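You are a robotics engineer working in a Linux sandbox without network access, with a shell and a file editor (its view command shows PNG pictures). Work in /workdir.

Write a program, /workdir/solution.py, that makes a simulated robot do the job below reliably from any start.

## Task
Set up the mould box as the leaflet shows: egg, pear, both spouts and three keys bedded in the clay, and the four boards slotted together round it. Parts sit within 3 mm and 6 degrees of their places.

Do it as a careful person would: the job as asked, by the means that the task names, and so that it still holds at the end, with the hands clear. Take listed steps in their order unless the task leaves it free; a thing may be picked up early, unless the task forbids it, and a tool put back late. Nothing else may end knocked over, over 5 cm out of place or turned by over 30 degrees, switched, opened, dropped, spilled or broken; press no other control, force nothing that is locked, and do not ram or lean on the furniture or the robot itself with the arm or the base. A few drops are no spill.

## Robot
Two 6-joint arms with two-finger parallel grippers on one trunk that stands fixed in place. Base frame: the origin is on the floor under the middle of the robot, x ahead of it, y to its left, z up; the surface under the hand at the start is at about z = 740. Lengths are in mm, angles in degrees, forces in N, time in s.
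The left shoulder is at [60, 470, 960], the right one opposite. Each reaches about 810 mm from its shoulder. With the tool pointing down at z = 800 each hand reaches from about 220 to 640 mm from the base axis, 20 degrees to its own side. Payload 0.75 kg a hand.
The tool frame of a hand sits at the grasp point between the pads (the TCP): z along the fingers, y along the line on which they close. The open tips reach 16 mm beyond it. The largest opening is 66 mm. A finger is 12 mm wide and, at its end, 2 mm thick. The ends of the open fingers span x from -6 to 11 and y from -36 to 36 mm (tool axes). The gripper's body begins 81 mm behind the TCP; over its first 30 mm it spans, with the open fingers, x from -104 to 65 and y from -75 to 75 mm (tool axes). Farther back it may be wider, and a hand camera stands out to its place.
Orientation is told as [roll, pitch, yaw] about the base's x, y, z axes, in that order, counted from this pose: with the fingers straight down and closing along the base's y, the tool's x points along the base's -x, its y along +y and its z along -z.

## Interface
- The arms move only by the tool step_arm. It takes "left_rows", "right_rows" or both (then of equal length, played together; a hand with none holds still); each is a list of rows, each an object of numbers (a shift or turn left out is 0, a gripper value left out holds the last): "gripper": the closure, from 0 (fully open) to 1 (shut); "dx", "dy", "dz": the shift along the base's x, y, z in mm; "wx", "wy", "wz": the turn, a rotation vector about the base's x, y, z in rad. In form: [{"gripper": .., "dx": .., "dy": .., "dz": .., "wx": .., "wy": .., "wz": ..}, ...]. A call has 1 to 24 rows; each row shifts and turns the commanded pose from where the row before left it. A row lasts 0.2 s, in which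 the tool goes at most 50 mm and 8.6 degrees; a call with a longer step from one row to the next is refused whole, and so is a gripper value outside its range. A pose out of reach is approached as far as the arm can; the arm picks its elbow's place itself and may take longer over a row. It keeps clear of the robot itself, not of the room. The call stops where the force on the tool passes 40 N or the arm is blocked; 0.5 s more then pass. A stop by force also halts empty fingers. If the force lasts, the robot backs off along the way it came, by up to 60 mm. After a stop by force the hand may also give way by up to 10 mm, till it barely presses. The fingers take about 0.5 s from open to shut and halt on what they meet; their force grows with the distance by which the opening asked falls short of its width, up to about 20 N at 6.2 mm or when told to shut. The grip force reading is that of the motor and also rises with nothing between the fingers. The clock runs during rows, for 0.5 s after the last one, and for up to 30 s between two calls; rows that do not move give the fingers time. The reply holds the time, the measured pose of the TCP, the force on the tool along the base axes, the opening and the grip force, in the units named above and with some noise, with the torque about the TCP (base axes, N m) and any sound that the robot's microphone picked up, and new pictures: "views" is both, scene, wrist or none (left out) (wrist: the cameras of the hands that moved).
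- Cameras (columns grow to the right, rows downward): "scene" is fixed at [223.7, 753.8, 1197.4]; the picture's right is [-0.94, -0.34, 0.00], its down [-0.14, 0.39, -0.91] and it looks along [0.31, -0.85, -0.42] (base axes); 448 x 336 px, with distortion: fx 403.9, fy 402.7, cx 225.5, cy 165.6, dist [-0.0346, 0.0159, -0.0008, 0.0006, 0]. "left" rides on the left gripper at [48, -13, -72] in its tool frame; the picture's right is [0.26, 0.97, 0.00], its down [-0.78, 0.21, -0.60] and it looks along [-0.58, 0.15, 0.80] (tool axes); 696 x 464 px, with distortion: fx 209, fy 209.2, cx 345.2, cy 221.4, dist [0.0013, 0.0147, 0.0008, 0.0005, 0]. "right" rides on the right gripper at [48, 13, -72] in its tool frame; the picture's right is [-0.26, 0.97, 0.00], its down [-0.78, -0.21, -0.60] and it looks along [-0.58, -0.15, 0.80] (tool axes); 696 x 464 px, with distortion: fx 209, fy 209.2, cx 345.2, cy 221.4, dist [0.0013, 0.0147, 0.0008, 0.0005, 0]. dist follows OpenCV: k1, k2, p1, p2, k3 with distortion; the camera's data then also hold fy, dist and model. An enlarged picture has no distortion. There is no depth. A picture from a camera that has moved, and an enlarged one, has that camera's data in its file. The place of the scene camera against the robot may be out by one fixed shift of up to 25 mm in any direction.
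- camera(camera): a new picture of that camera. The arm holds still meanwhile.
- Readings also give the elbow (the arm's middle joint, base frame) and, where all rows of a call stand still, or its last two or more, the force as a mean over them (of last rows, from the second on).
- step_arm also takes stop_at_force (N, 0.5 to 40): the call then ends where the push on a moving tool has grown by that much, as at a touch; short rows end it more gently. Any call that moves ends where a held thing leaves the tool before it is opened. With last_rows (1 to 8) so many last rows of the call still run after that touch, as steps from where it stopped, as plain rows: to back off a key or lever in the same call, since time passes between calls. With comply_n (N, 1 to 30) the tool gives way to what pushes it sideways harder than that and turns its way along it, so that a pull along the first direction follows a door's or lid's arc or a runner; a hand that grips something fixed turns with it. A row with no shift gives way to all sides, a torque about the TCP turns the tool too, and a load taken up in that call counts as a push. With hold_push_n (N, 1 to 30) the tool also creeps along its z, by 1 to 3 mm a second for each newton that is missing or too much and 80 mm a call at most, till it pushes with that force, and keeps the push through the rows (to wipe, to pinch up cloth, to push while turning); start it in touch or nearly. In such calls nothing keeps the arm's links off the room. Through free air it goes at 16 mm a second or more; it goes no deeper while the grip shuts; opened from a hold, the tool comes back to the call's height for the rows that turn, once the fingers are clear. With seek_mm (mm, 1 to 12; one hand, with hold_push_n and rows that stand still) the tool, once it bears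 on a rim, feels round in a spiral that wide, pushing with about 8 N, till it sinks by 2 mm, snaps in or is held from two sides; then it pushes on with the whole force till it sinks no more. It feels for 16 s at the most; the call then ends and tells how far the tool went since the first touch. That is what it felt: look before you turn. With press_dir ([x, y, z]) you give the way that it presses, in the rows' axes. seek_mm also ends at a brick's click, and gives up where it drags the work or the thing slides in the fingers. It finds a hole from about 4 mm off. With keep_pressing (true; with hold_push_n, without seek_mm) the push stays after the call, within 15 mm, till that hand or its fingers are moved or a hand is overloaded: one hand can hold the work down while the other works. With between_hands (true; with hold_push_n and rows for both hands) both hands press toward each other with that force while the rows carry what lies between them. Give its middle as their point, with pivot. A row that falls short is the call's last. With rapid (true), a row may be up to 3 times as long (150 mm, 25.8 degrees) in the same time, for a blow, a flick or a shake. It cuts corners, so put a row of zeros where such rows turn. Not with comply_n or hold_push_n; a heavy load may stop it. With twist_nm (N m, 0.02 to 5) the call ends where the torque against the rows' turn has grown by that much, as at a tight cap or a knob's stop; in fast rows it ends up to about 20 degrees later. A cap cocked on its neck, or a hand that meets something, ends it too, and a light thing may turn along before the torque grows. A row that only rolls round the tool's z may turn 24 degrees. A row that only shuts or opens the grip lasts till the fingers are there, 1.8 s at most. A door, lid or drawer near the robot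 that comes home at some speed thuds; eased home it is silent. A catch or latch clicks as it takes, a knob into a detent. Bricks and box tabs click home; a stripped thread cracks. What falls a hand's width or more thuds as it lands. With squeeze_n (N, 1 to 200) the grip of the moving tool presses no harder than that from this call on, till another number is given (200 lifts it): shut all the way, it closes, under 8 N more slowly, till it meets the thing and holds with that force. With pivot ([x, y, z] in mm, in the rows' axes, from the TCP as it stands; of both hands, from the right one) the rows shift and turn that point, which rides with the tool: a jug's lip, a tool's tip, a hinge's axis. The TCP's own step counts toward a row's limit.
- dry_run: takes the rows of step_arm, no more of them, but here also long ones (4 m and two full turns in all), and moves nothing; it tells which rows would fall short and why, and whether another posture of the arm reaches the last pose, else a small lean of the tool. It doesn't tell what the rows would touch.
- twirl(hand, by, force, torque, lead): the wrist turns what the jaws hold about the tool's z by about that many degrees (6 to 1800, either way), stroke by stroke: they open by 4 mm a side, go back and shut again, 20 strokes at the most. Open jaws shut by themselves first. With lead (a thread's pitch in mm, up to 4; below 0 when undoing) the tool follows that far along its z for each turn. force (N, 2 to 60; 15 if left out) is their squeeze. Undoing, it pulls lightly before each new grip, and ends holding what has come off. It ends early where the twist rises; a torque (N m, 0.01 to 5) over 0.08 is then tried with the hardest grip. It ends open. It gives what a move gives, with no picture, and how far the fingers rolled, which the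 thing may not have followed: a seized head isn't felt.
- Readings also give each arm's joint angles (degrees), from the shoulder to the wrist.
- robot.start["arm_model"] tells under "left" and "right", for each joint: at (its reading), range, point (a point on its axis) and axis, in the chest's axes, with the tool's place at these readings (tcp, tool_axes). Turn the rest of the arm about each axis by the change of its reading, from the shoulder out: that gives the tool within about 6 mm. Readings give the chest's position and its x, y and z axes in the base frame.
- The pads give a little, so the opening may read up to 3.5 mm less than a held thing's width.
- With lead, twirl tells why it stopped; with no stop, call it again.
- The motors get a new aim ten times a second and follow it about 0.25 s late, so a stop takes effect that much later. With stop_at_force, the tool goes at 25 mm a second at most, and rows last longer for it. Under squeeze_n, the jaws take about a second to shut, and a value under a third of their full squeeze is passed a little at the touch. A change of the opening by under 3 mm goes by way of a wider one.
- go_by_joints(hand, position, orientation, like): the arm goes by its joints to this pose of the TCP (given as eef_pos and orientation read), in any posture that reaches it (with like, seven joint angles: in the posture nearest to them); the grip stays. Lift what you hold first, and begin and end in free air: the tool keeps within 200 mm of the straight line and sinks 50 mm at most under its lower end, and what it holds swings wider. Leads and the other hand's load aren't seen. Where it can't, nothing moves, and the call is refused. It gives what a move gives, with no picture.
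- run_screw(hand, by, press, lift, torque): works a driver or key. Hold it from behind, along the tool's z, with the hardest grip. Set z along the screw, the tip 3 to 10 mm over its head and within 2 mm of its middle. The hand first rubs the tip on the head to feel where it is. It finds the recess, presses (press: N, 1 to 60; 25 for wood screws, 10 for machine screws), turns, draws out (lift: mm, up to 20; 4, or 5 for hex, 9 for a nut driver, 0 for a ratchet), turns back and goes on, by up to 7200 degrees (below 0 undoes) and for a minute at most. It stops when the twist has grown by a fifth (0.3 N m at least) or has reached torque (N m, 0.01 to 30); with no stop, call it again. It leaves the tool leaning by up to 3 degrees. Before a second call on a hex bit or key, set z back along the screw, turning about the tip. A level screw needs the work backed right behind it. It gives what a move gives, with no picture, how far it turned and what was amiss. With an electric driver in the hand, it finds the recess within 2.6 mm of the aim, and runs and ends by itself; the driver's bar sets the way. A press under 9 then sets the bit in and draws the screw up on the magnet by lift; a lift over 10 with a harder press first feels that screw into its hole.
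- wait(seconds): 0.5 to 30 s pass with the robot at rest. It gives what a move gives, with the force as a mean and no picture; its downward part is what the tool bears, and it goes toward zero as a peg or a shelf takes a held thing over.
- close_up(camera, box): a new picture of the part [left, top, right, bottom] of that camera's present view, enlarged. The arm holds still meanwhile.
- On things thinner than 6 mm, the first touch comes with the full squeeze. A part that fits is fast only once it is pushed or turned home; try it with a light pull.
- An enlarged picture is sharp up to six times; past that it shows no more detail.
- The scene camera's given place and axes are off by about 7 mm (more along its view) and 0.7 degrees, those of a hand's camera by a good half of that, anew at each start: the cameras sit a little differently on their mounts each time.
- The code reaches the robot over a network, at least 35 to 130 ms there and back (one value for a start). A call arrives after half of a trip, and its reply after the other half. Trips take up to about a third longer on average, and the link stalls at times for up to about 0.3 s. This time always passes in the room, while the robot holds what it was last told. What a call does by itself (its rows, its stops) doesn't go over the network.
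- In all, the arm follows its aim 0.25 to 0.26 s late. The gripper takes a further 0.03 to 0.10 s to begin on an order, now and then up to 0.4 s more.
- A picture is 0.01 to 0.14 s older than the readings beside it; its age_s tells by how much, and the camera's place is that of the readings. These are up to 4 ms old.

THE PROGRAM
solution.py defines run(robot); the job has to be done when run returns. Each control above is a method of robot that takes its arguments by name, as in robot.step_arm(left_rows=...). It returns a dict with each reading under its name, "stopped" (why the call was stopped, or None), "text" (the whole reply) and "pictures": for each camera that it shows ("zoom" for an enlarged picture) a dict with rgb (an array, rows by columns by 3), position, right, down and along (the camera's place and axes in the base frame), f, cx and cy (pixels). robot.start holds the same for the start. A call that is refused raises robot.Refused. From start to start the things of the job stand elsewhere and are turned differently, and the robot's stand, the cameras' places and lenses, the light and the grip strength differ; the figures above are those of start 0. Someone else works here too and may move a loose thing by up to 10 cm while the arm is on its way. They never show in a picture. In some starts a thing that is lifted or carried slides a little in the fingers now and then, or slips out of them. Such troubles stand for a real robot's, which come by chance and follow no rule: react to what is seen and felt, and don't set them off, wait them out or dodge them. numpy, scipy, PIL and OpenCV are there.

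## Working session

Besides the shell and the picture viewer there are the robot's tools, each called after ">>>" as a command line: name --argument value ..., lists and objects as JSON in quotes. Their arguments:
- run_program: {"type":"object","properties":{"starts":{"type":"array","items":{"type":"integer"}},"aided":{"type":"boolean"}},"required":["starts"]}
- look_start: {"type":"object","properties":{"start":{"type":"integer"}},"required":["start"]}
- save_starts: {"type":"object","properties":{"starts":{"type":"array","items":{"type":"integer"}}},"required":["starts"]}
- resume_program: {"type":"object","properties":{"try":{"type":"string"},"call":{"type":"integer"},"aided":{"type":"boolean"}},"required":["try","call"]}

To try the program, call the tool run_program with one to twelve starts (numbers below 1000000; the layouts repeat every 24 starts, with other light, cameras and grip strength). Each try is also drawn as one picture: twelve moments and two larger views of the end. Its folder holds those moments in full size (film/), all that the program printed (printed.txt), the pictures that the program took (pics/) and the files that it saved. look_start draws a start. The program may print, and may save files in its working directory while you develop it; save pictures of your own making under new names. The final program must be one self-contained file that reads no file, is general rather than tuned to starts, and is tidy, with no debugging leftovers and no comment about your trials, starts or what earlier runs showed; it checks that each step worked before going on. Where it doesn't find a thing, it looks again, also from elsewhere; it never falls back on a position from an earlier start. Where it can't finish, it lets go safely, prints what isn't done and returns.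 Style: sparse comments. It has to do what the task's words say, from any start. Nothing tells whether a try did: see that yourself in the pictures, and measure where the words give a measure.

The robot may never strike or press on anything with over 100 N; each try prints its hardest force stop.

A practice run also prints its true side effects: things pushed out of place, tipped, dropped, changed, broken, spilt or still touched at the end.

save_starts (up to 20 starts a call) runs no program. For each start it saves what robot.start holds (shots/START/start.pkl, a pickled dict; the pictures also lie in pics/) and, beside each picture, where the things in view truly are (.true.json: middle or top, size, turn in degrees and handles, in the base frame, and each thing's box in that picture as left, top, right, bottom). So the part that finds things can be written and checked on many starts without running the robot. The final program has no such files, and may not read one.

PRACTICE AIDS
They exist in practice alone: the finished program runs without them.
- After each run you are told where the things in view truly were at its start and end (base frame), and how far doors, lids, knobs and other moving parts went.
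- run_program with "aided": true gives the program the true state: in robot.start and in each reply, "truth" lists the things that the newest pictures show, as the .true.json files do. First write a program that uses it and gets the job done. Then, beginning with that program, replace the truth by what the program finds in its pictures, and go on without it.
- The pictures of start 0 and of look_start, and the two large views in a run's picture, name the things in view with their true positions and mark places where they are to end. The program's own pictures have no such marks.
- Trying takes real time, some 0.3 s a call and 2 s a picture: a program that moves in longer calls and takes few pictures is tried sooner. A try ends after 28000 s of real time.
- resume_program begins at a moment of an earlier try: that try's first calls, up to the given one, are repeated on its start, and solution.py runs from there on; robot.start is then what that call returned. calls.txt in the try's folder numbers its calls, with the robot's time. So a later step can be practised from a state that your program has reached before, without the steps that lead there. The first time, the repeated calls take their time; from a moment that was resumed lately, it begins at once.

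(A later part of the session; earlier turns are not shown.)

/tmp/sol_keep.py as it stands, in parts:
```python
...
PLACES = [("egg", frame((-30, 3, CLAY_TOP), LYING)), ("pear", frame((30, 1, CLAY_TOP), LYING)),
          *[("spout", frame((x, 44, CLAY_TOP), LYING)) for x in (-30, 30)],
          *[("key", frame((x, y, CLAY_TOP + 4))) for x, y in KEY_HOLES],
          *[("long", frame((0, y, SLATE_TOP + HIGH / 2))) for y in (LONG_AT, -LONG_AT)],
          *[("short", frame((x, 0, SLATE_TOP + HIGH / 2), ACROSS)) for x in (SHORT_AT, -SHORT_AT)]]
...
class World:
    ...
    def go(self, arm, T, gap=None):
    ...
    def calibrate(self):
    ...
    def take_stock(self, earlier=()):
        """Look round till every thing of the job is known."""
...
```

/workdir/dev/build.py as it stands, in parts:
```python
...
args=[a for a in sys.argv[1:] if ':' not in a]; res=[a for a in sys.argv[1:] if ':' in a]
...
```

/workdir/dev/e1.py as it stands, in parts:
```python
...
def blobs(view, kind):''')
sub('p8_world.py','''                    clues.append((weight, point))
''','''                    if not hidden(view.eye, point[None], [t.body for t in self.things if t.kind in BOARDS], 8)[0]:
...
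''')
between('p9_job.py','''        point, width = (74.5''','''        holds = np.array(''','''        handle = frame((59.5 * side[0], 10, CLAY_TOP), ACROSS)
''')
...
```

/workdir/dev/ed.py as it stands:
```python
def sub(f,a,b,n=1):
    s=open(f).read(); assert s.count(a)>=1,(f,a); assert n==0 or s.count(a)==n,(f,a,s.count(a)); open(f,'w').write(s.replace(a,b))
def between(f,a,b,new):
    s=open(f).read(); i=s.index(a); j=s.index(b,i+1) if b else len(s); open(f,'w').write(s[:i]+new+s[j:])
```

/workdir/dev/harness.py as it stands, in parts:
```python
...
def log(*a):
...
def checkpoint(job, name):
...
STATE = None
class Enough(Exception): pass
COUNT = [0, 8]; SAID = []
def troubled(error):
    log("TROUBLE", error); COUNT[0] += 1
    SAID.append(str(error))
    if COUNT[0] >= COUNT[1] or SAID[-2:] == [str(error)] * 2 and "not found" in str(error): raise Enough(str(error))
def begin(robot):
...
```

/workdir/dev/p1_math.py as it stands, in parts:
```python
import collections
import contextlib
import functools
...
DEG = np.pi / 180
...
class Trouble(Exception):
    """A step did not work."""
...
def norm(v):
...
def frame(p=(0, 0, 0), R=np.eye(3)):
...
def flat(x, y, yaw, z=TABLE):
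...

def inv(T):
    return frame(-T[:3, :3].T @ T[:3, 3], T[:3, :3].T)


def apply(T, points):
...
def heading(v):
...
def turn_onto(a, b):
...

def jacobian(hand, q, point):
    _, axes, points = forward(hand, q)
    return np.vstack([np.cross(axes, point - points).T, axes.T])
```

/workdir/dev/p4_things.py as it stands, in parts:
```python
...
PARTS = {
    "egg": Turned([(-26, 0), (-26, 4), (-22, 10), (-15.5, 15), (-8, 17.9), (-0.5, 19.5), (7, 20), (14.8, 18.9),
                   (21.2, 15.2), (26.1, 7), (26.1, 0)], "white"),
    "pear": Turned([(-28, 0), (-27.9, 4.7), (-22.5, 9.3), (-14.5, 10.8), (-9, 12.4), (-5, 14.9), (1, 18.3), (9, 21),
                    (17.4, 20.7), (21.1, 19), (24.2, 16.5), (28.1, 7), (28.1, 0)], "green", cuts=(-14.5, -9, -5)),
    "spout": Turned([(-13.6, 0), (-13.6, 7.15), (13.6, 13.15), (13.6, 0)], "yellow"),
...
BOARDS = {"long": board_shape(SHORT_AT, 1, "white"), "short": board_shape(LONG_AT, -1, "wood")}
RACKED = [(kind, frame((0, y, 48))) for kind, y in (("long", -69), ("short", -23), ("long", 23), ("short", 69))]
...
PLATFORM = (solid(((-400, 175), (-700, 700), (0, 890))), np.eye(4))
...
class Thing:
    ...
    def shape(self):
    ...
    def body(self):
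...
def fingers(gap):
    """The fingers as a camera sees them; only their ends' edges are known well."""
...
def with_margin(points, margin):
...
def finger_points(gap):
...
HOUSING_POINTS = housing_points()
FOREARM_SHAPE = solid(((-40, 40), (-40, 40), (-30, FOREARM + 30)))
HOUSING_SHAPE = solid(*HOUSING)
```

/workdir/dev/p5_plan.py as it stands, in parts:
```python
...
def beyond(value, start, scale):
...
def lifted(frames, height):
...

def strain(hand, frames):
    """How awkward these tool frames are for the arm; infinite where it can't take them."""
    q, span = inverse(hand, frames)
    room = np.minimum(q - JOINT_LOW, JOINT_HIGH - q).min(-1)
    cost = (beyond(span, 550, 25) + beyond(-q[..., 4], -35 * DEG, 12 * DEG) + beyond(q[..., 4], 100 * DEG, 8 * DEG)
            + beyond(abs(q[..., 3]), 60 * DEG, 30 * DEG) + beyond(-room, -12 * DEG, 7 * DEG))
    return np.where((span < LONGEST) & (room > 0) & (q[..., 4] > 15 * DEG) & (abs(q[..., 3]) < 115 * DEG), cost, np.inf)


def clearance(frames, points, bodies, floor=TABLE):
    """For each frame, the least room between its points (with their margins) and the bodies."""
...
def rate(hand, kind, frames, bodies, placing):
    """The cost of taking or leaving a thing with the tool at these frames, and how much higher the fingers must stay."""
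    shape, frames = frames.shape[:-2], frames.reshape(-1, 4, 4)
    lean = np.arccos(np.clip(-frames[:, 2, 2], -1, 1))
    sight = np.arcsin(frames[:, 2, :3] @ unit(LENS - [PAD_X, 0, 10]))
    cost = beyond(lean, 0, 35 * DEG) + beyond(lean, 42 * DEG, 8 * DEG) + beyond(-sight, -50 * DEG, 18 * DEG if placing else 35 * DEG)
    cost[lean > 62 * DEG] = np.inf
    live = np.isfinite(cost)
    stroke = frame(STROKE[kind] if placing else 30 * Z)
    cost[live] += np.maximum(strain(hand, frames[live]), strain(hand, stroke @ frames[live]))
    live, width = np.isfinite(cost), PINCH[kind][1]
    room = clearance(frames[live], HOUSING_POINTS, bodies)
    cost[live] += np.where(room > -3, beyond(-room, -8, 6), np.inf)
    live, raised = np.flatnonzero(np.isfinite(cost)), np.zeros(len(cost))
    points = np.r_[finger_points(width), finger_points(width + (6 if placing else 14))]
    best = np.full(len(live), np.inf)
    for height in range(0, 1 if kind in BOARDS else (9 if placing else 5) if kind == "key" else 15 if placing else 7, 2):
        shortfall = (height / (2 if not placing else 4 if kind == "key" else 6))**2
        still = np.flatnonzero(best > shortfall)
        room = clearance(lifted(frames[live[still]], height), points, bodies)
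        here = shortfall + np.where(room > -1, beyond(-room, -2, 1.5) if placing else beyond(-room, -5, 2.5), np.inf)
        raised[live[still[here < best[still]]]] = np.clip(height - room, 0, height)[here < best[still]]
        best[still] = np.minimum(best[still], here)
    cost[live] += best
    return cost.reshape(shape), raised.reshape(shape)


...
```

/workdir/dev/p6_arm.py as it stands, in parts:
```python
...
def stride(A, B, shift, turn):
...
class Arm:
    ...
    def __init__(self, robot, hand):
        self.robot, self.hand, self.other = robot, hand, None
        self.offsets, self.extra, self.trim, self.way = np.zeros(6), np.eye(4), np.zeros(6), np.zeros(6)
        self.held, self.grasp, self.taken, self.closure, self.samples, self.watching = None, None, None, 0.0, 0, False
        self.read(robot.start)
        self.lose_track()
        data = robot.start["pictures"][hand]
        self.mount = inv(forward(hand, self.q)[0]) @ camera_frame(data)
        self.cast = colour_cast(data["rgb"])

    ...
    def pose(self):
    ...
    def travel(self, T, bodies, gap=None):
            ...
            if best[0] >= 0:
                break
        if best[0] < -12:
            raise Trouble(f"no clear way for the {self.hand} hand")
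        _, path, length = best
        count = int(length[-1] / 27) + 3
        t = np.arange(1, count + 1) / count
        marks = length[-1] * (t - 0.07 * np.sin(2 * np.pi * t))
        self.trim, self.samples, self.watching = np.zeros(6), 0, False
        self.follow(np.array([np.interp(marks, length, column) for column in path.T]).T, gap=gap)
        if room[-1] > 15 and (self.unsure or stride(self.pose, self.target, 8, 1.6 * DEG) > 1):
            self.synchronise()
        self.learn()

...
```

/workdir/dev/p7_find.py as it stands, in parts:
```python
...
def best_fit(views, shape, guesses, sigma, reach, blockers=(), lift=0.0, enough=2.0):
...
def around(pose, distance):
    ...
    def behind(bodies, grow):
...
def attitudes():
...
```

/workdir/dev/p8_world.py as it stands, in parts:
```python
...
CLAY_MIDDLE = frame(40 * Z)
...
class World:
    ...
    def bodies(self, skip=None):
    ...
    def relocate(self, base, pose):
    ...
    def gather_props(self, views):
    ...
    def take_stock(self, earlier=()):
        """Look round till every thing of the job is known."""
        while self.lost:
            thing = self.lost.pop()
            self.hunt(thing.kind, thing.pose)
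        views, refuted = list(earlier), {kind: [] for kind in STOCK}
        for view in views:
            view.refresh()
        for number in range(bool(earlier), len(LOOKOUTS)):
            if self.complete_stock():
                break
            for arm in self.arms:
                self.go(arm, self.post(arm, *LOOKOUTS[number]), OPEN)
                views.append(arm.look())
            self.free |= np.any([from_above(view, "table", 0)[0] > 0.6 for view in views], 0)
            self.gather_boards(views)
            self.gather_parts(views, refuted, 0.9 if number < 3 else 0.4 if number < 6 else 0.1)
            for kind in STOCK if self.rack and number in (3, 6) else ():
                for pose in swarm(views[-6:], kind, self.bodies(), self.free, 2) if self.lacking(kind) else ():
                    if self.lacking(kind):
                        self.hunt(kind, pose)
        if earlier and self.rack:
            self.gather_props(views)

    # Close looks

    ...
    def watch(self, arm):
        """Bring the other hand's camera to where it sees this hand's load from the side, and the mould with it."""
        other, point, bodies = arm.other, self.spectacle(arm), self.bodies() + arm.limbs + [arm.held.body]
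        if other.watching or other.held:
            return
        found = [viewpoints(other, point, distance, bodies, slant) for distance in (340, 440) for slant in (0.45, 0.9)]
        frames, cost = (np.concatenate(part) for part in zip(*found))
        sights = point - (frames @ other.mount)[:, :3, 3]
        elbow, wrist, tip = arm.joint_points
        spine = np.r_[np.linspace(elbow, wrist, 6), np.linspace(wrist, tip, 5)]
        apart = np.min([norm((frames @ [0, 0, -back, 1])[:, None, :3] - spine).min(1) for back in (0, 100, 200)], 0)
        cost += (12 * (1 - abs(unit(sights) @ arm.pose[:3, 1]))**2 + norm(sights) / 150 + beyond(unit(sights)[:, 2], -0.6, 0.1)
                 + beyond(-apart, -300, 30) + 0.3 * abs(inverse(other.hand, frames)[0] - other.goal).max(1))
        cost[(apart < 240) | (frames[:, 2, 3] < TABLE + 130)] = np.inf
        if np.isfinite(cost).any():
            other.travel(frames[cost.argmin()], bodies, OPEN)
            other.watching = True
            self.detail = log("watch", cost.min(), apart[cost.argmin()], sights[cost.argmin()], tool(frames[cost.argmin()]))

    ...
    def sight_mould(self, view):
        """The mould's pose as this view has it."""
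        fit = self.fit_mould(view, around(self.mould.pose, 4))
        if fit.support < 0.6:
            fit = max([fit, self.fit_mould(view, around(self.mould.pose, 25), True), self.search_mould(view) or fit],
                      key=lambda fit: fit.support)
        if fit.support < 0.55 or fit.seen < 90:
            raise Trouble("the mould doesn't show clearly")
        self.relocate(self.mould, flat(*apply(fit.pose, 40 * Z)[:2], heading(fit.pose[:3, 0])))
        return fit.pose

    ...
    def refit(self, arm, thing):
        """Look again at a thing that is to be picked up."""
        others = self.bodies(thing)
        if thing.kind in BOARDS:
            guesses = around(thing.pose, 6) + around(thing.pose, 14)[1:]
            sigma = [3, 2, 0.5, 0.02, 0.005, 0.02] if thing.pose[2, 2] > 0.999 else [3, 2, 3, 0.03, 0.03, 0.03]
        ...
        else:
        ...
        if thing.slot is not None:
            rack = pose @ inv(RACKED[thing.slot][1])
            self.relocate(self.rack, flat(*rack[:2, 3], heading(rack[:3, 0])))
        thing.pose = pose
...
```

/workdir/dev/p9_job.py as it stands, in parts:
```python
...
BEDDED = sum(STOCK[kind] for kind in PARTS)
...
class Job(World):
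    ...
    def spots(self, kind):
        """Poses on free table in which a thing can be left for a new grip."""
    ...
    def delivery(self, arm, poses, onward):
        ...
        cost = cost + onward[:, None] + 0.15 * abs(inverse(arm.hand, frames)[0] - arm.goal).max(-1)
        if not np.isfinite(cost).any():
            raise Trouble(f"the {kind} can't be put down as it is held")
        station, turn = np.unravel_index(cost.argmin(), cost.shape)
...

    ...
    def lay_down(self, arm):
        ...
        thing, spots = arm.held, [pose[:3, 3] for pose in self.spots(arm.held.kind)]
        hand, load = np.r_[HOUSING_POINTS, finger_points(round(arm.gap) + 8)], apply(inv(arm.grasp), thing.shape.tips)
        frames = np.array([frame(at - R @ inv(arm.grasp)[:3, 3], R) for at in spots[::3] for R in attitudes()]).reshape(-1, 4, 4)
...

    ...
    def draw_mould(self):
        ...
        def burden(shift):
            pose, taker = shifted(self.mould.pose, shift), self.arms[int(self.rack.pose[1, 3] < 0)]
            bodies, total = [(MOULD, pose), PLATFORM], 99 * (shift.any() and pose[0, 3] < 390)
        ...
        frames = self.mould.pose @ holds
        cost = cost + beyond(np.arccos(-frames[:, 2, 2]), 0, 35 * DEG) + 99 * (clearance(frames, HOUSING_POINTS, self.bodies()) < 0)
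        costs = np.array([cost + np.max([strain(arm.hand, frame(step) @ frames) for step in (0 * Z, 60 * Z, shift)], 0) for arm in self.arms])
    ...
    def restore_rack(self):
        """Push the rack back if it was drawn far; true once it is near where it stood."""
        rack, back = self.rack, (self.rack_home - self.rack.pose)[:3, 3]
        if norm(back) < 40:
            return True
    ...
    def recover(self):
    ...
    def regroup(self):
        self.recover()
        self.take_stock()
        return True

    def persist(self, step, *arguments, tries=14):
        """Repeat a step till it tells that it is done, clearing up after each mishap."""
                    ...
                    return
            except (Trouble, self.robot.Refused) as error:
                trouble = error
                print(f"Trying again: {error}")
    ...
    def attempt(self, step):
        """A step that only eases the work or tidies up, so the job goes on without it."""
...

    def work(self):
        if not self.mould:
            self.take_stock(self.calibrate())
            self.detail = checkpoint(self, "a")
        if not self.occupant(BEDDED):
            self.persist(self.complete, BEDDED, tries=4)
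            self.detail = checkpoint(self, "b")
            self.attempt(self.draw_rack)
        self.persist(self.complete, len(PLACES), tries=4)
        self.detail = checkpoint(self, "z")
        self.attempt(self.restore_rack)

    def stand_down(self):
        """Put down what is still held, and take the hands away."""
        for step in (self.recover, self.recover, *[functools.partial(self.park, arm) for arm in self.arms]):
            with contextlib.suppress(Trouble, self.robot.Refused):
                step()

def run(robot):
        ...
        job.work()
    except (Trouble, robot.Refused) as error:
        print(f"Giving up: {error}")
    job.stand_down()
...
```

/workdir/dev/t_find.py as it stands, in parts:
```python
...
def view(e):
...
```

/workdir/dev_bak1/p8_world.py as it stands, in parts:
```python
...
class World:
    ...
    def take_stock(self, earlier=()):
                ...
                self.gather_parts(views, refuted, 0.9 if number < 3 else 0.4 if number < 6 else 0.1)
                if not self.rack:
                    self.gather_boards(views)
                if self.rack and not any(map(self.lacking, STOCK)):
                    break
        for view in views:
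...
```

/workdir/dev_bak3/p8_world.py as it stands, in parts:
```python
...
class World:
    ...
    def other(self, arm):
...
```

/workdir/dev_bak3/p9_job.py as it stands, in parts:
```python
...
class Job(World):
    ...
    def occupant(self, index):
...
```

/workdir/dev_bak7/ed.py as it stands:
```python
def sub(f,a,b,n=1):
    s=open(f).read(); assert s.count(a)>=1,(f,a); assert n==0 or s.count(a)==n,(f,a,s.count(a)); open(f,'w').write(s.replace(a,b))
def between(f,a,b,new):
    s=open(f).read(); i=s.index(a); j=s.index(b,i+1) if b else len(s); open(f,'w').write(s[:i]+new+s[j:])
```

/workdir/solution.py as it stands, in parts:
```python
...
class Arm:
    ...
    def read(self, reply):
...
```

```bash
cd /workdir; ./L 037_start118 "plan|watch|mould " 321 445 200; for r in runs/037_start*; do r=$(basename $r); echo $r $(./L $r "watch|=== plan (7|8|9|10) |deliv" | awk '{ if ($3=="watch") printf "W "; else if ($3=="===") printf "| %s%s ", $5, substr($7,1,1); else printf "d%s ", $5 }' | sed 's/^[^|]*//'); done
```

```text
321 509 === plan 7 long left cost 1.79 1 at [337.2 269.3 820.8] lean 28 to -97 camx -97
335 550 watch 5.00 279.16 [ -25. 369.8 -237.1] at [ 444.2 -315.4 990.1] lean 15 to 90 camx -74
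336 550 mould left 0.91 1064.36 [ 0.2 -1. 0.6 0.5 -0.6 -0.1]
337 550 mould right 0.75 1319.83 [ 2.6 1. 0.2 -0.3 0.1 0.2]
339 552 mould left 0.93 963.26 [ 0. 0.4 1.2 0.7 -0.6 -0.1]
340 552 mould right 0.90 1273.35 [ 2.8 -0.2 0.4 -0.5 -0.2 0.4]
352 570 mould left 0.93 1668.75 [-0.3 -0.6 0.1 0.4 -0.4 0.1]
353 570 mould right 0.91 1559.00 [ 2.7 2.7 0.9 -0.3 -0.1 0.3]
353 570 === plan 8 long left cost 0.11 1 at [428.6 255. 823.5] lean 7 to -97 camx -97
368 611 mould left 0.92 1176.43 [-0.8 1.5 0.7 0.4 -0.5 -0.3]
369 611 mould right 0.82 2110.55 [ 2.9 1.6 1.7 -0. -0.1 0.6]
372 616 mould left 0.93 1144.40 [ 0.1 -0. 1. 0.3 -0.5 -0.1]
373 616 mould right 0.84 2240.94 [ 2.8 1.5 1.6 -0. -0. 0.6]
385 634 mould left 0.88 1617.93 [ 0.1 -0.2 0.8 0.2 -0.4 0.2]
386 634 mould right 0.84 2101.74 [ 2.5 1.6 1.5 0. -0. 0.4]
386 634 === plan 9 short left cost 0.04 1 at [379.3 251.6 824. ] lean 0 to 0 camx 83
396 659 mould left 0.83 1540.53 [-0.1 -0.5 1. 0.5 -0.4 -0. ]
397 659 mould right 0.84 2882.25 [ 3. 2.5 1.5 -0. -0.1 0.4]
400 664 mould left 0.91 1401.48 [-0.2 0.3 1.2 0.6 -0.4 0.1]
401 664 mould right 0.85 2865.85 [ 2.9 2.1 1.6 -0. -0.1 0.4]
411 681 mould left 0.90 1390.61 [-0.2 0.3 0.7 0.8 -0.4 -0.1]
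412 681 mould right 0.82 2865.41 [ 3.4 2.2 1.7 -0.1 -0. 0.4]
418 693 mould left 0.90 1399.48 [-0.2 0.3 1.1 0.8 -0.4 -0.1]
419 693 mould right 0.82 2870.81 [ 3.6 1.9 1.8 -0.1 -0. 0.5]
429 711 mould left 0.89 1434.01 [ 0.4 -0.7 0.6 0.8 -0.6 0.1]
430 711 mould right 0.83 2855.21 [ 2.9 2.2 1.5 -0.2 -0.1 0.5]
432 714 mould left 0.93 1402.16 [-0.1 0.2 0.8 0.7 -0.5 0. ]
433 714 mould right 0.85 2867.81 [ 3.6 2. 1.3 -0.1 -0.2 0.5]
037_start118 | 7l d0 W | 8l d0 | 9l d0 d9 | 9l d0 W | 10l d10 | 10r d0 W
037_start119 | 7l d0 W | 8l d0 W | 9l d0 W | 10l d0 W
037_start122 | 7l d0 W | 8l d10 | 8r d0 W | 9l d0 W | 10l d0 W
037_start123 | 7l d0 W | 8l d0 W | 9l d0 W | 10l d0
037_start126 | 7l d0 W | 8l d0 | 9l d0 W | 10l d0 W
037_start127 | 7r d0 W | 8l d0 W | 9l d1 | 9r d0 W | 10l d0 W
037_start129 | 7l d0 W | 8l d0 W | 9l d0 W | 10l d0
037_start131 | 7l d0 W | 8l d0 W | 9l d0 W | 10l d0
037_start132 | 7l d0 W | 8l d0 W | 9l d0 W | 10l d0 W
037_start139 | 7l d0 W | 8l d16 | 8r d0 W | 9l d13 | 9r | 9r d0 W | 10l | 10l d0 W
```

```bash
cd /workdir/dev; cat > /tmp/e.py <<'EOF'
from ed import *
sub('p8_world.py',"        if other.watching or other.held:\n","        if other.watching is arm.held or other.held:\n")
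sub('p8_world.py',"            other.watching = True\n","            other.watching = arm.held\n")
sub('p6_arm.py',"self.samples, self.watching = None, None, None, 0.0, 0, False","self.samples, self.watching = None, None, None, 0.0, 0, None")
sub('p6_arm.py',"self.trim, self.samples, self.watching = np.zeros(6), 0, False","self.trim, self.samples, self.watching = np.zeros(6), 0, None")
EOF
PYTHONPATH=. python3 /tmp/e.py; grep -n "watching" p*.py harness.py | cut -c1-170; cd ..; python3 dev/build.py x_all
```

```text
p6_arm.py:53:        self.held, self.grasp, self.taken, self.closure, self.samples, self.watching = None, None, None, 0.0, 0, None
p6_arm.py:209:        self.trim, self.samples, self.watching = np.zeros(6), 0, None
p8_world.py:338:        if other.watching is arm.held or other.held:
p8_world.py:351:            other.watching = arm.held
p8_world.py:355:        """The watching hand's picture, or else the fixed camera's, placed so that the mould has this pose; none if it's hidden."""
p8_world.py:357:        if other.watching:
p8_world.py:362:        own, rough = picture.blockers, not (other.watching or self.scene_known)
p8_world.py:369:        if not other.watching:
harness.py:71:    KEPT.append((what, kind, ROBOT.n, [(cv2.imencode(".png", v.rgb.clip(0, 255).astype("u1"))[1], v.focal, v.centre, v.pose, v.cast, getattr(v, "gap", None)
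2435 lines
```

```bash
cd /workdir; python3 dev/build.py; cp solution.py /tmp/clean.py; python3 dev/build.py x_all; python3 -m pyflakes /tmp/clean.py 2>&1 | head; cat > /tmp/unused.py <<'EOF'
import ast,collections,sys
src=open('/tmp/clean.py').read(); t=ast.parse(src)
use=collections.Counter(); defs=[]
for n in ast.walk(t):
    if isinstance(n,ast.Name):
        if isinstance(n.ctx,ast.Load): use[n.id]+=1
    elif isinstance(n,ast.Attribute):
        if isinstance(n.ctx,ast.Load): use[n.attr]+=1
        else: defs.append((n.attr,n.lineno))
    elif isinstance(n,(ast.FunctionDef,ast.ClassDef)): defs.append((n.name,n.lineno))
for n in t.body:
    if isinstance(n,ast.Assign):
        for x in ast.walk(n.targets[0]):
            if isinstance(x,ast.Name): defs.append((x.id,n.lineno))
print([d for d in defs if not use[d[0]] and not d[0].startswith('__')])
# locals and args never read
for f in ast.walk(t):
    if isinstance(f,ast.FunctionDef):
        loads={n.id for n in ast.walk(f) if isinstance(n,ast.Name) and isinstance(n.ctx,ast.Load)}
        st={n.id for n in ast.walk(f) if isinstance(n,ast.Name) and isinstance(n.ctx,ast.Store)}|{a.arg for a in f.args.args}
        u=st-loads-{'_','self'}
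        if u: print(f.name,f.lineno,u)
print(max(map(len,src.splitlines())), sum(len(l)>140 for l in src.splitlines()), len(src))
EOF
python3 /tmp/unused.py; grep -n "#" /tmp/clean.py | cut -c1-170
```

```text
2260 lines
2435 lines
python3.13: No module named pyflakes
[('jacobian', 135), ('run', 2252)]
151 12 113608
22:# ---------------------------------------------------------------- geometry
98:# -------------------------------------------------------------- kinematics
140:# ------------------------------------------------------------------ colours
142:# For warmth, greenness and brightness: from, to, and how softly the range ends.
183:# ------------------------------------------------------------------ shapes
341:# ---------------------------------------------------------- picture fitting
507:# ------------------------------------------------------- the things of the job
544:# Small parts turn about z, which runs to the blunt end, the spout's wide end or the key's dome.
603:# The leaflet's order, in the mould's frame.
609:# How a small part rests on a flat top: the height of its middle, and its axis' rise.
633:# ----------------------------------------------------------------- the gripper
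636:# A finger's sections: z, x from and to, and its inner and outer y beyond half the opening.
684:# ------------------------------------------------------------------- planning
687:# Where a thing is pinched: the place on its axis, its width there, and how far the tips reach past it.
690:# From how far beyond and above its place a thing comes down.
692:# The hand turned half round, with the pads where they were.
830:# --------------------------------------------------------------------- an arm
832:# How far each soft joint trails its command, and how far it gives to each newton metre.
1058:# -------------------------------------------------------------- finding things
1062:# Seen from above: material, level, and patches (x from, to, y from, to, weight).
1273:# ------------------------------------------------------ what the robot knows
1275:# Where the hands look out from: x, y to the hand's own side, z, and the lean.
1342:    # Calibration
1440:    # Taking stock
1598:    # Close looks
1698:# --------------------------------------------------------------------- the job
1702:# The way down into a place, as (outward, up) from it and the lower edge's outward swing.
1703:# A long board comes in over its batten and feels its way along the clay; a short one swings past the clay's edge.
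1707:# How far the mould or the rack may be drawn nearer and how much askew, and what speaks against it.
1713:    # Planning
1788:    # Handling
1941:    # Sliding things
2091:    # Checking
2137:    # The whole
```

```bash
cd /workdir/dev; grep -ln "jacobian" *.py; cat > /tmp/e.py <<'EOF'
from ed import *
s=open('p1_math.py').read(); i=s.index('\n\ndef jacobian'); tail=s[i:]; open('p1_math.py','w').write(s[:i]); print(tail)
sub('p1_math.py','import collections\n','''"""Sets up the mould box: beds egg, pear, spouts and keys in the clay, then slots the four boards together round it.

Things are found by fitting their outlines to the pictures. The arms are calibrated against the mould,
each load is measured over its place before it goes down, and each is looked at again once it is let go."""

import collections
''')
between('p9_job.py','    def work(self):','    def stand_down','''    def work(self):
        self.take_stock(self.calibrate())
        self.persist(self.complete, BEDDED, tries=4)
        self.attempt(self.draw_rack)
        self.persist(self.complete, len(PLACES), tries=4)
        self.attempt(self.restore_rack)

''')
open('harness.py','a').write('''def work(self):
    if not self.mould:
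        self.take_stock(self.calibrate())
        checkpoint(self, "a")
    if not self.occupant(BEDDED):
        self.persist(self.complete, BEDDED, tries=4)
        checkpoint(self, "b")
        self.attempt(self.draw_rack)
    self.persist(self.complete, len(PLACES), tries=4)
    checkpoint(self, "z")
    self.attempt(self.restore_rack)
Job.work = work
''')
EOF
PYTHONPATH=. python3 /tmp/e.py; tail -5 p1_math.py; awk 'length>140 {print FILENAME": "FNR": "$0}' p[0-9]*.py | grep -v self.detail
```

```text
expA.py
exp_cal.py
p1_math.py


def jacobian(hand, q, point):
    _, axes, points = forward(hand, q)
    return np.vstack([np.cross(axes, point - points).T, axes.T])

    c0, s0, c, s = np.cos(q0), np.sin(q0), np.cos(q1 + q2), np.sin(q1 + q2)
    fore = np.stack([np.stack(row, -1) for row in ((c0 * c, s0 * c, -s), (-s0, c0, 0 * s), (c0 * s, s0 * s, c))], -2)
    M = fore @ R
    return np.stack([q0, q1, q2, np.arctan2(M[..., 1, 2], M[..., 0, 2]), np.arccos(np.clip(M[..., 2, 2], -1, 1)),
                     np.arctan2(M[..., 2, 1], -M[..., 2, 0])], -1), span
p4_things.py: 47:     "key": Turned([(-13.1, 0), (-13.1, 4.5), (-11.8, 5.7), (-3.11, 5.7), (-3.1, 9.6), (4, 9.5), (8, 8.2), (11.2, 5.2), (13, 1.8), (13.1, 0)],
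p6_arm.py: 97:         return [(FOREARM_SHAPE, frame(elbow, turn_onto(Z, wrist - elbow))), (HOUSING_SHAPE, self.pose), (fingers(round(self.gap)), self.pose)]
p6_arm.py: 194:             path = np.concatenate([np.linspace(a, b, count, endpoint=False) for a, b, count in zip(stops, stops[1:], (5, 30, 5))] + [[goal]])
p7_find.py: 141:     found[behind(view.blockers, 2) | behind([body for body in bodies if body[0].material == shape.material or body[0] is PLATFORM[0]], 4)] = 0
p8_world.py: 245:         fit = best_fit([view], shape, [near for pose in guesses for near in around(pose, 14)], [10, 10, 3, 0.01, 0.01, 0.07], 20, others, 70)
p8_world.py: 275:             self.fixtures = [body for body in self.fixtures if body[0] is not shape] + [(shape, flat(*fit.pose[:2, 3], heading(fit.pose[:3, 0])))]
p9_job.py: 13: DRAWS = [(0, 0, 0)] + [(distance, turn * DEG, cost + 2 * bool(turn)) for distance, cost in ((38, 4), (80, 9), (120, 12)) for turn in (0, -20, 20)]
p9_job.py: 183:         cost = (poses[:, 2, 3] / 2 + 20 * abs(poses[:, 2, 2]) * (thing.kind in PARTS) + strain(arm.hand, frames) + strain(arm.hand, lifted(frames, 40))
p9_job.py: 232:             if settled < 1 or settled < 4 and (norm(miss[:2]) > 1.4 or stride(arm.pose, hover, np.inf, (2 if kind in BOARDS else 3) * DEG) > 1):
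p9_job.py: 263:         cost = beyond(lead, 0, 6) + beyond(np.arccos(-attitudes()[:, 2, 2]), 0, 35 * DEG) + np.where(room > -0.5, beyond(-room, -1, 1), np.inf)
p9_job.py: 293:             room = clearance(frame(2 * Z) @ np.array([frame(t * way) for t in range(0, 41, 8)]), with_margin(points, 0), self.bodies(thing), 0)
p9_job.py: 343:         costs = np.array([cost + np.max([strain(arm.hand, frame(step) @ frames) for step in (0 * Z, 60 * Z, shift)], 0) for arm in self.arms])
```

```bash
cd /workdir/dev; cat > /tmp/e.py <<'EOF'
from ed import *
sub('p4_things.py','''(8, 8.2), (11.2, 5.2), (13, 1.8), (13.1, 0)],
                  "red", cuts=(-3.11,)),''','''(8, 8.2), (11.2, 5.2),
                   (13, 1.8), (13.1, 0)], "red", cuts=(-3.11,)),''')
sub('p6_arm.py','''        return [(FOREARM_SHAPE, frame(elbow, turn_onto(Z, wrist - elbow))), (HOUSING_SHAPE, self.pose), (fingers(round(self.gap)), self.pose)]''',
'''        forearm = frame(elbow, turn_onto(Z, wrist - elbow))
        return [(FOREARM_SHAPE, forearm), (HOUSING_SHAPE, self.pose), (fingers(round(self.gap)), self.pose)]''')
sub('p6_arm.py','''            path = np.concatenate([np.linspace(a, b, count, endpoint=False) for a, b, count in zip(stops, stops[1:], (5, 30, 5))] + [[goal]])''',
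'''            legs = [np.linspace(a, b, count, endpoint=False) for a, b, count in zip(stops, stops[1:], (5, 30, 5))]
            path = np.concatenate(legs + [[goal]])''')
sub('p7_find.py','''    found[behind(view.blockers, 2) | behind([body for body in bodies if body[0].material == shape.material or body[0] is PLATFORM[0]], 4)] = 0''',
'''    alike = [body for body in bodies if body[0].material == shape.material or body[0] is PLATFORM[0]]
    found[behind(view.blockers, 2) | behind(alike, 4)] = 0''')
sub('p8_world.py','''        fit = best_fit([view], shape, [near for pose in guesses for near in around(pose, 14)], [10, 10, 3, 0.01, 0.01, 0.07], 20, others, 70)''',
'''        guesses = [near for pose in guesses for near in around(pose, 14)]
        fit = best_fit([view], shape, guesses, [10, 10, 3, 0.01, 0.01, 0.07], 20, others, 70)''')
sub('p1_math.py','''def inv(T):''','''def on_table(T):
    return flat(*T[:2, 3], heading(T[:3, 0]))


def inv(T):''')
sub('p8_world.py',"flat(*fit.pose[:2, 3], heading(fit.pose[:3, 0]))","on_table(fit.pose)",2)
sub('p8_world.py',"flat(*rack[:2, 3], heading(rack[:3, 0]))","on_table(rack)")
sub('p8_world.py',"""            rack = pose @ inv(RACKED[thing.slot][1])
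            self.relocate(self.rack, on_table(rack))""","""            self.relocate(self.rack, on_table(pose @ inv(RACKED[thing.slot][1])))""")
sub('p8_world.py',"flat(*apply(fit.pose, 40 * Z)[:2], heading(fit.pose[:3, 0]))","on_table(fit.pose @ CLAY_MIDDLE)")
sub('p9_job.py','''DRAWS = [(0, 0, 0)] + [(distance, turn * DEG, cost + 2 * bool(turn)) for distance, cost in ((38, 4), (80, 9), (120, 12)) for turn in (0, -20, 20)]''',
'''DRAWS = [(0, 0, 0)] + [(distance, turn * DEG, cost + 2 * bool(turn))
                       for distance, cost in ((38, 4), (80, 9), (120, 12)) for turn in (0, -20, 20)]''')
between('p9_job.py','        hand, load = np.r_[HOUSING_POINTS, finger_points(round(arm.gap) + 8)]','        if not np.isfinite(cost).any():\n            raise Trouble(f"there is no room',
'''        points = np.r_[HOUSING_POINTS, finger_points(round(arm.gap) + 8), with_margin(apply(inv(arm.grasp), thing.shape.tips), 0)]
        frames = np.array([frame(at - R @ inv(arm.grasp)[:3, 3], R) for at in spots[::3] for R in attitudes()]).reshape(-1, 4, 4)
        frames = lifted(frames, -clearance(frames, points, []))
        poses = frames @ inv(arm.grasp)
        cost = (poses[:, 2, 3] / 2 + 20 * abs(poses[:, 2, 2]) * (thing.kind in PARTS) + strain(arm.hand, frames)
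                + strain(arm.hand, lifted(frames, 40)) + 99 * (clearance(frames, points, self.bodies(), 0) < 10))
''')
sub('p9_job.py','''            if settled < 1 or settled < 4 and (norm(miss[:2]) > 1.4 or stride(arm.pose, hover, np.inf, (2 if kind in BOARDS else 3) * DEG) > 1):''',
'''            askew = stride(arm.pose, hover, np.inf, (2 if kind in BOARDS else 3) * DEG) > 1
            if settled < 1 or settled < 4 and (norm(miss[:2]) > 1.4 or askew):''')
sub('p9_job.py','''        cost = beyond(lead, 0, 6) + beyond(np.arccos(-attitudes()[:, 2, 2]), 0, 35 * DEG) + np.where(room > -0.5, beyond(-room, -1, 1), np.inf)''',
'''        cost = beyond(lead, 0, 6) + beyond(lean_of(frames), 0, 35 * DEG) + np.where(room > -0.5, beyond(-room, -1, 1), np.inf)''')
sub('p9_job.py',"beyond(np.arccos(-frames[:, 2, 2]), 0, 35 * DEG)","beyond(lean_of(frames), 0, 35 * DEG)")
sub('p5_plan.py',"    lean = np.arccos(np.clip(-frames[:, 2, 2], -1, 1))\n","    lean = lean_of(frames)\n")
sub('p5_plan.py',"def strain(hand, frames):","def lean_of(frames):\n    return np.arccos(np.clip(-frames[..., 2, 2], -1, 1))\n\n\ndef strain(hand, frames):")
sub('p9_job.py','''            room = clearance(frame(2 * Z) @ np.array([frame(t * way) for t in range(0, 41, 8)]), with_margin(points, 0), self.bodies(thing), 0)''',
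'''            steps = np.array([frame(2 * Z + t * way) for t in range(0, 41, 8)])
            room = clearance(steps, with_margin(points, 0), self.bodies(thing), 0)''')
sub('p9_job.py','''        costs = np.array([cost + np.max([strain(arm.hand, frame(step) @ frames) for step in (0 * Z, 60 * Z, shift)], 0) for arm in self.arms])''',
'''        way = np.array([frames, lifted(frames, 60), frame(shift) @ frames])
        costs = np.array([cost + strain(arm.hand, way).max(0) for arm in self.arms])''')
# guards
sub('p9_job.py',"self.arms[int(self.rack.pose[1, 3] < 0)]","self.arms[int(bool(self.rack) and self.rack.pose[1, 3] < 0)]")
sub('p9_job.py','''        rack, back = self.rack, (self.rack_home - self.rack.pose)[:3, 3]
''','''        if not self.rack:
            raise Trouble("the rack was not found")
        rack, back = self.rack, (self.rack_home - self.rack.pose)[:3, 3]
''')
sub('p8_world.py','''        if earlier and self.rack:
            self.gather_props(views)
''','''        if earlier and self.rack:
            self.gather_props(views)
        return True
''')
sub('p9_job.py','''        self.recover()
        self.take_stock()
        return True
''','''        self.recover()
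        return self.take_stock()
''')
sub('p9_job.py',"        self.take_stock(self.calibrate())\n","        self.persist(self.take_stock, self.calibrate(), tries=4)\n")
sub('harness.py',"        self.take_stock(self.calibrate())\n","        self.persist(self.take_stock, self.calibrate(), tries=4)\n")
sub('p9_job.py',"            except (Trouble, self.robot.Refused) as error:\n                trouble = error","            except Exception as error:\n                trouble = error")
sub('p9_job.py',"with contextlib.suppress(Trouble, self.robot.Refused):\n                step()","with contextlib.suppress(Exception):\n                step()")
sub('p9_job.py',"    except (Trouble, robot.Refused) as error:\n        print(f\"Giving","    except Exception as error:\n        print(f\"Giving")
sub('harness.py',"class Enough(Exception)","class Enough(BaseException)")
sub('harness.py','''    log("TROUBLE", error); COUNT[0] += 1
''','''    log("TROUBLE", error); COUNT[0] += 1
    if not isinstance(error, Trouble): print("CRASH", __import__("traceback").format_exc()[-900:])
''')
EOF
PYTHONPATH=. python3 /tmp/e.py;  awk 'length>140 {print FILENAME": "FNR": "$0}' p[0-9]*.py | grep -v self.detail; cd ..; python3 dev/build.py; cp solution.py /tmp/clean.py; python3 /tmp/unused.py; python3 dev/build.py x_all; cd dev; timeout 500 python3 t_draw3.py 2>&1 | cut -c1-160 | diff - <(cut -c1-160 /tmp/draw_after.txt) && echo same
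```

```text
2275 lines
[('run', 2267)]
139 0 113889
2460 lines
same
```

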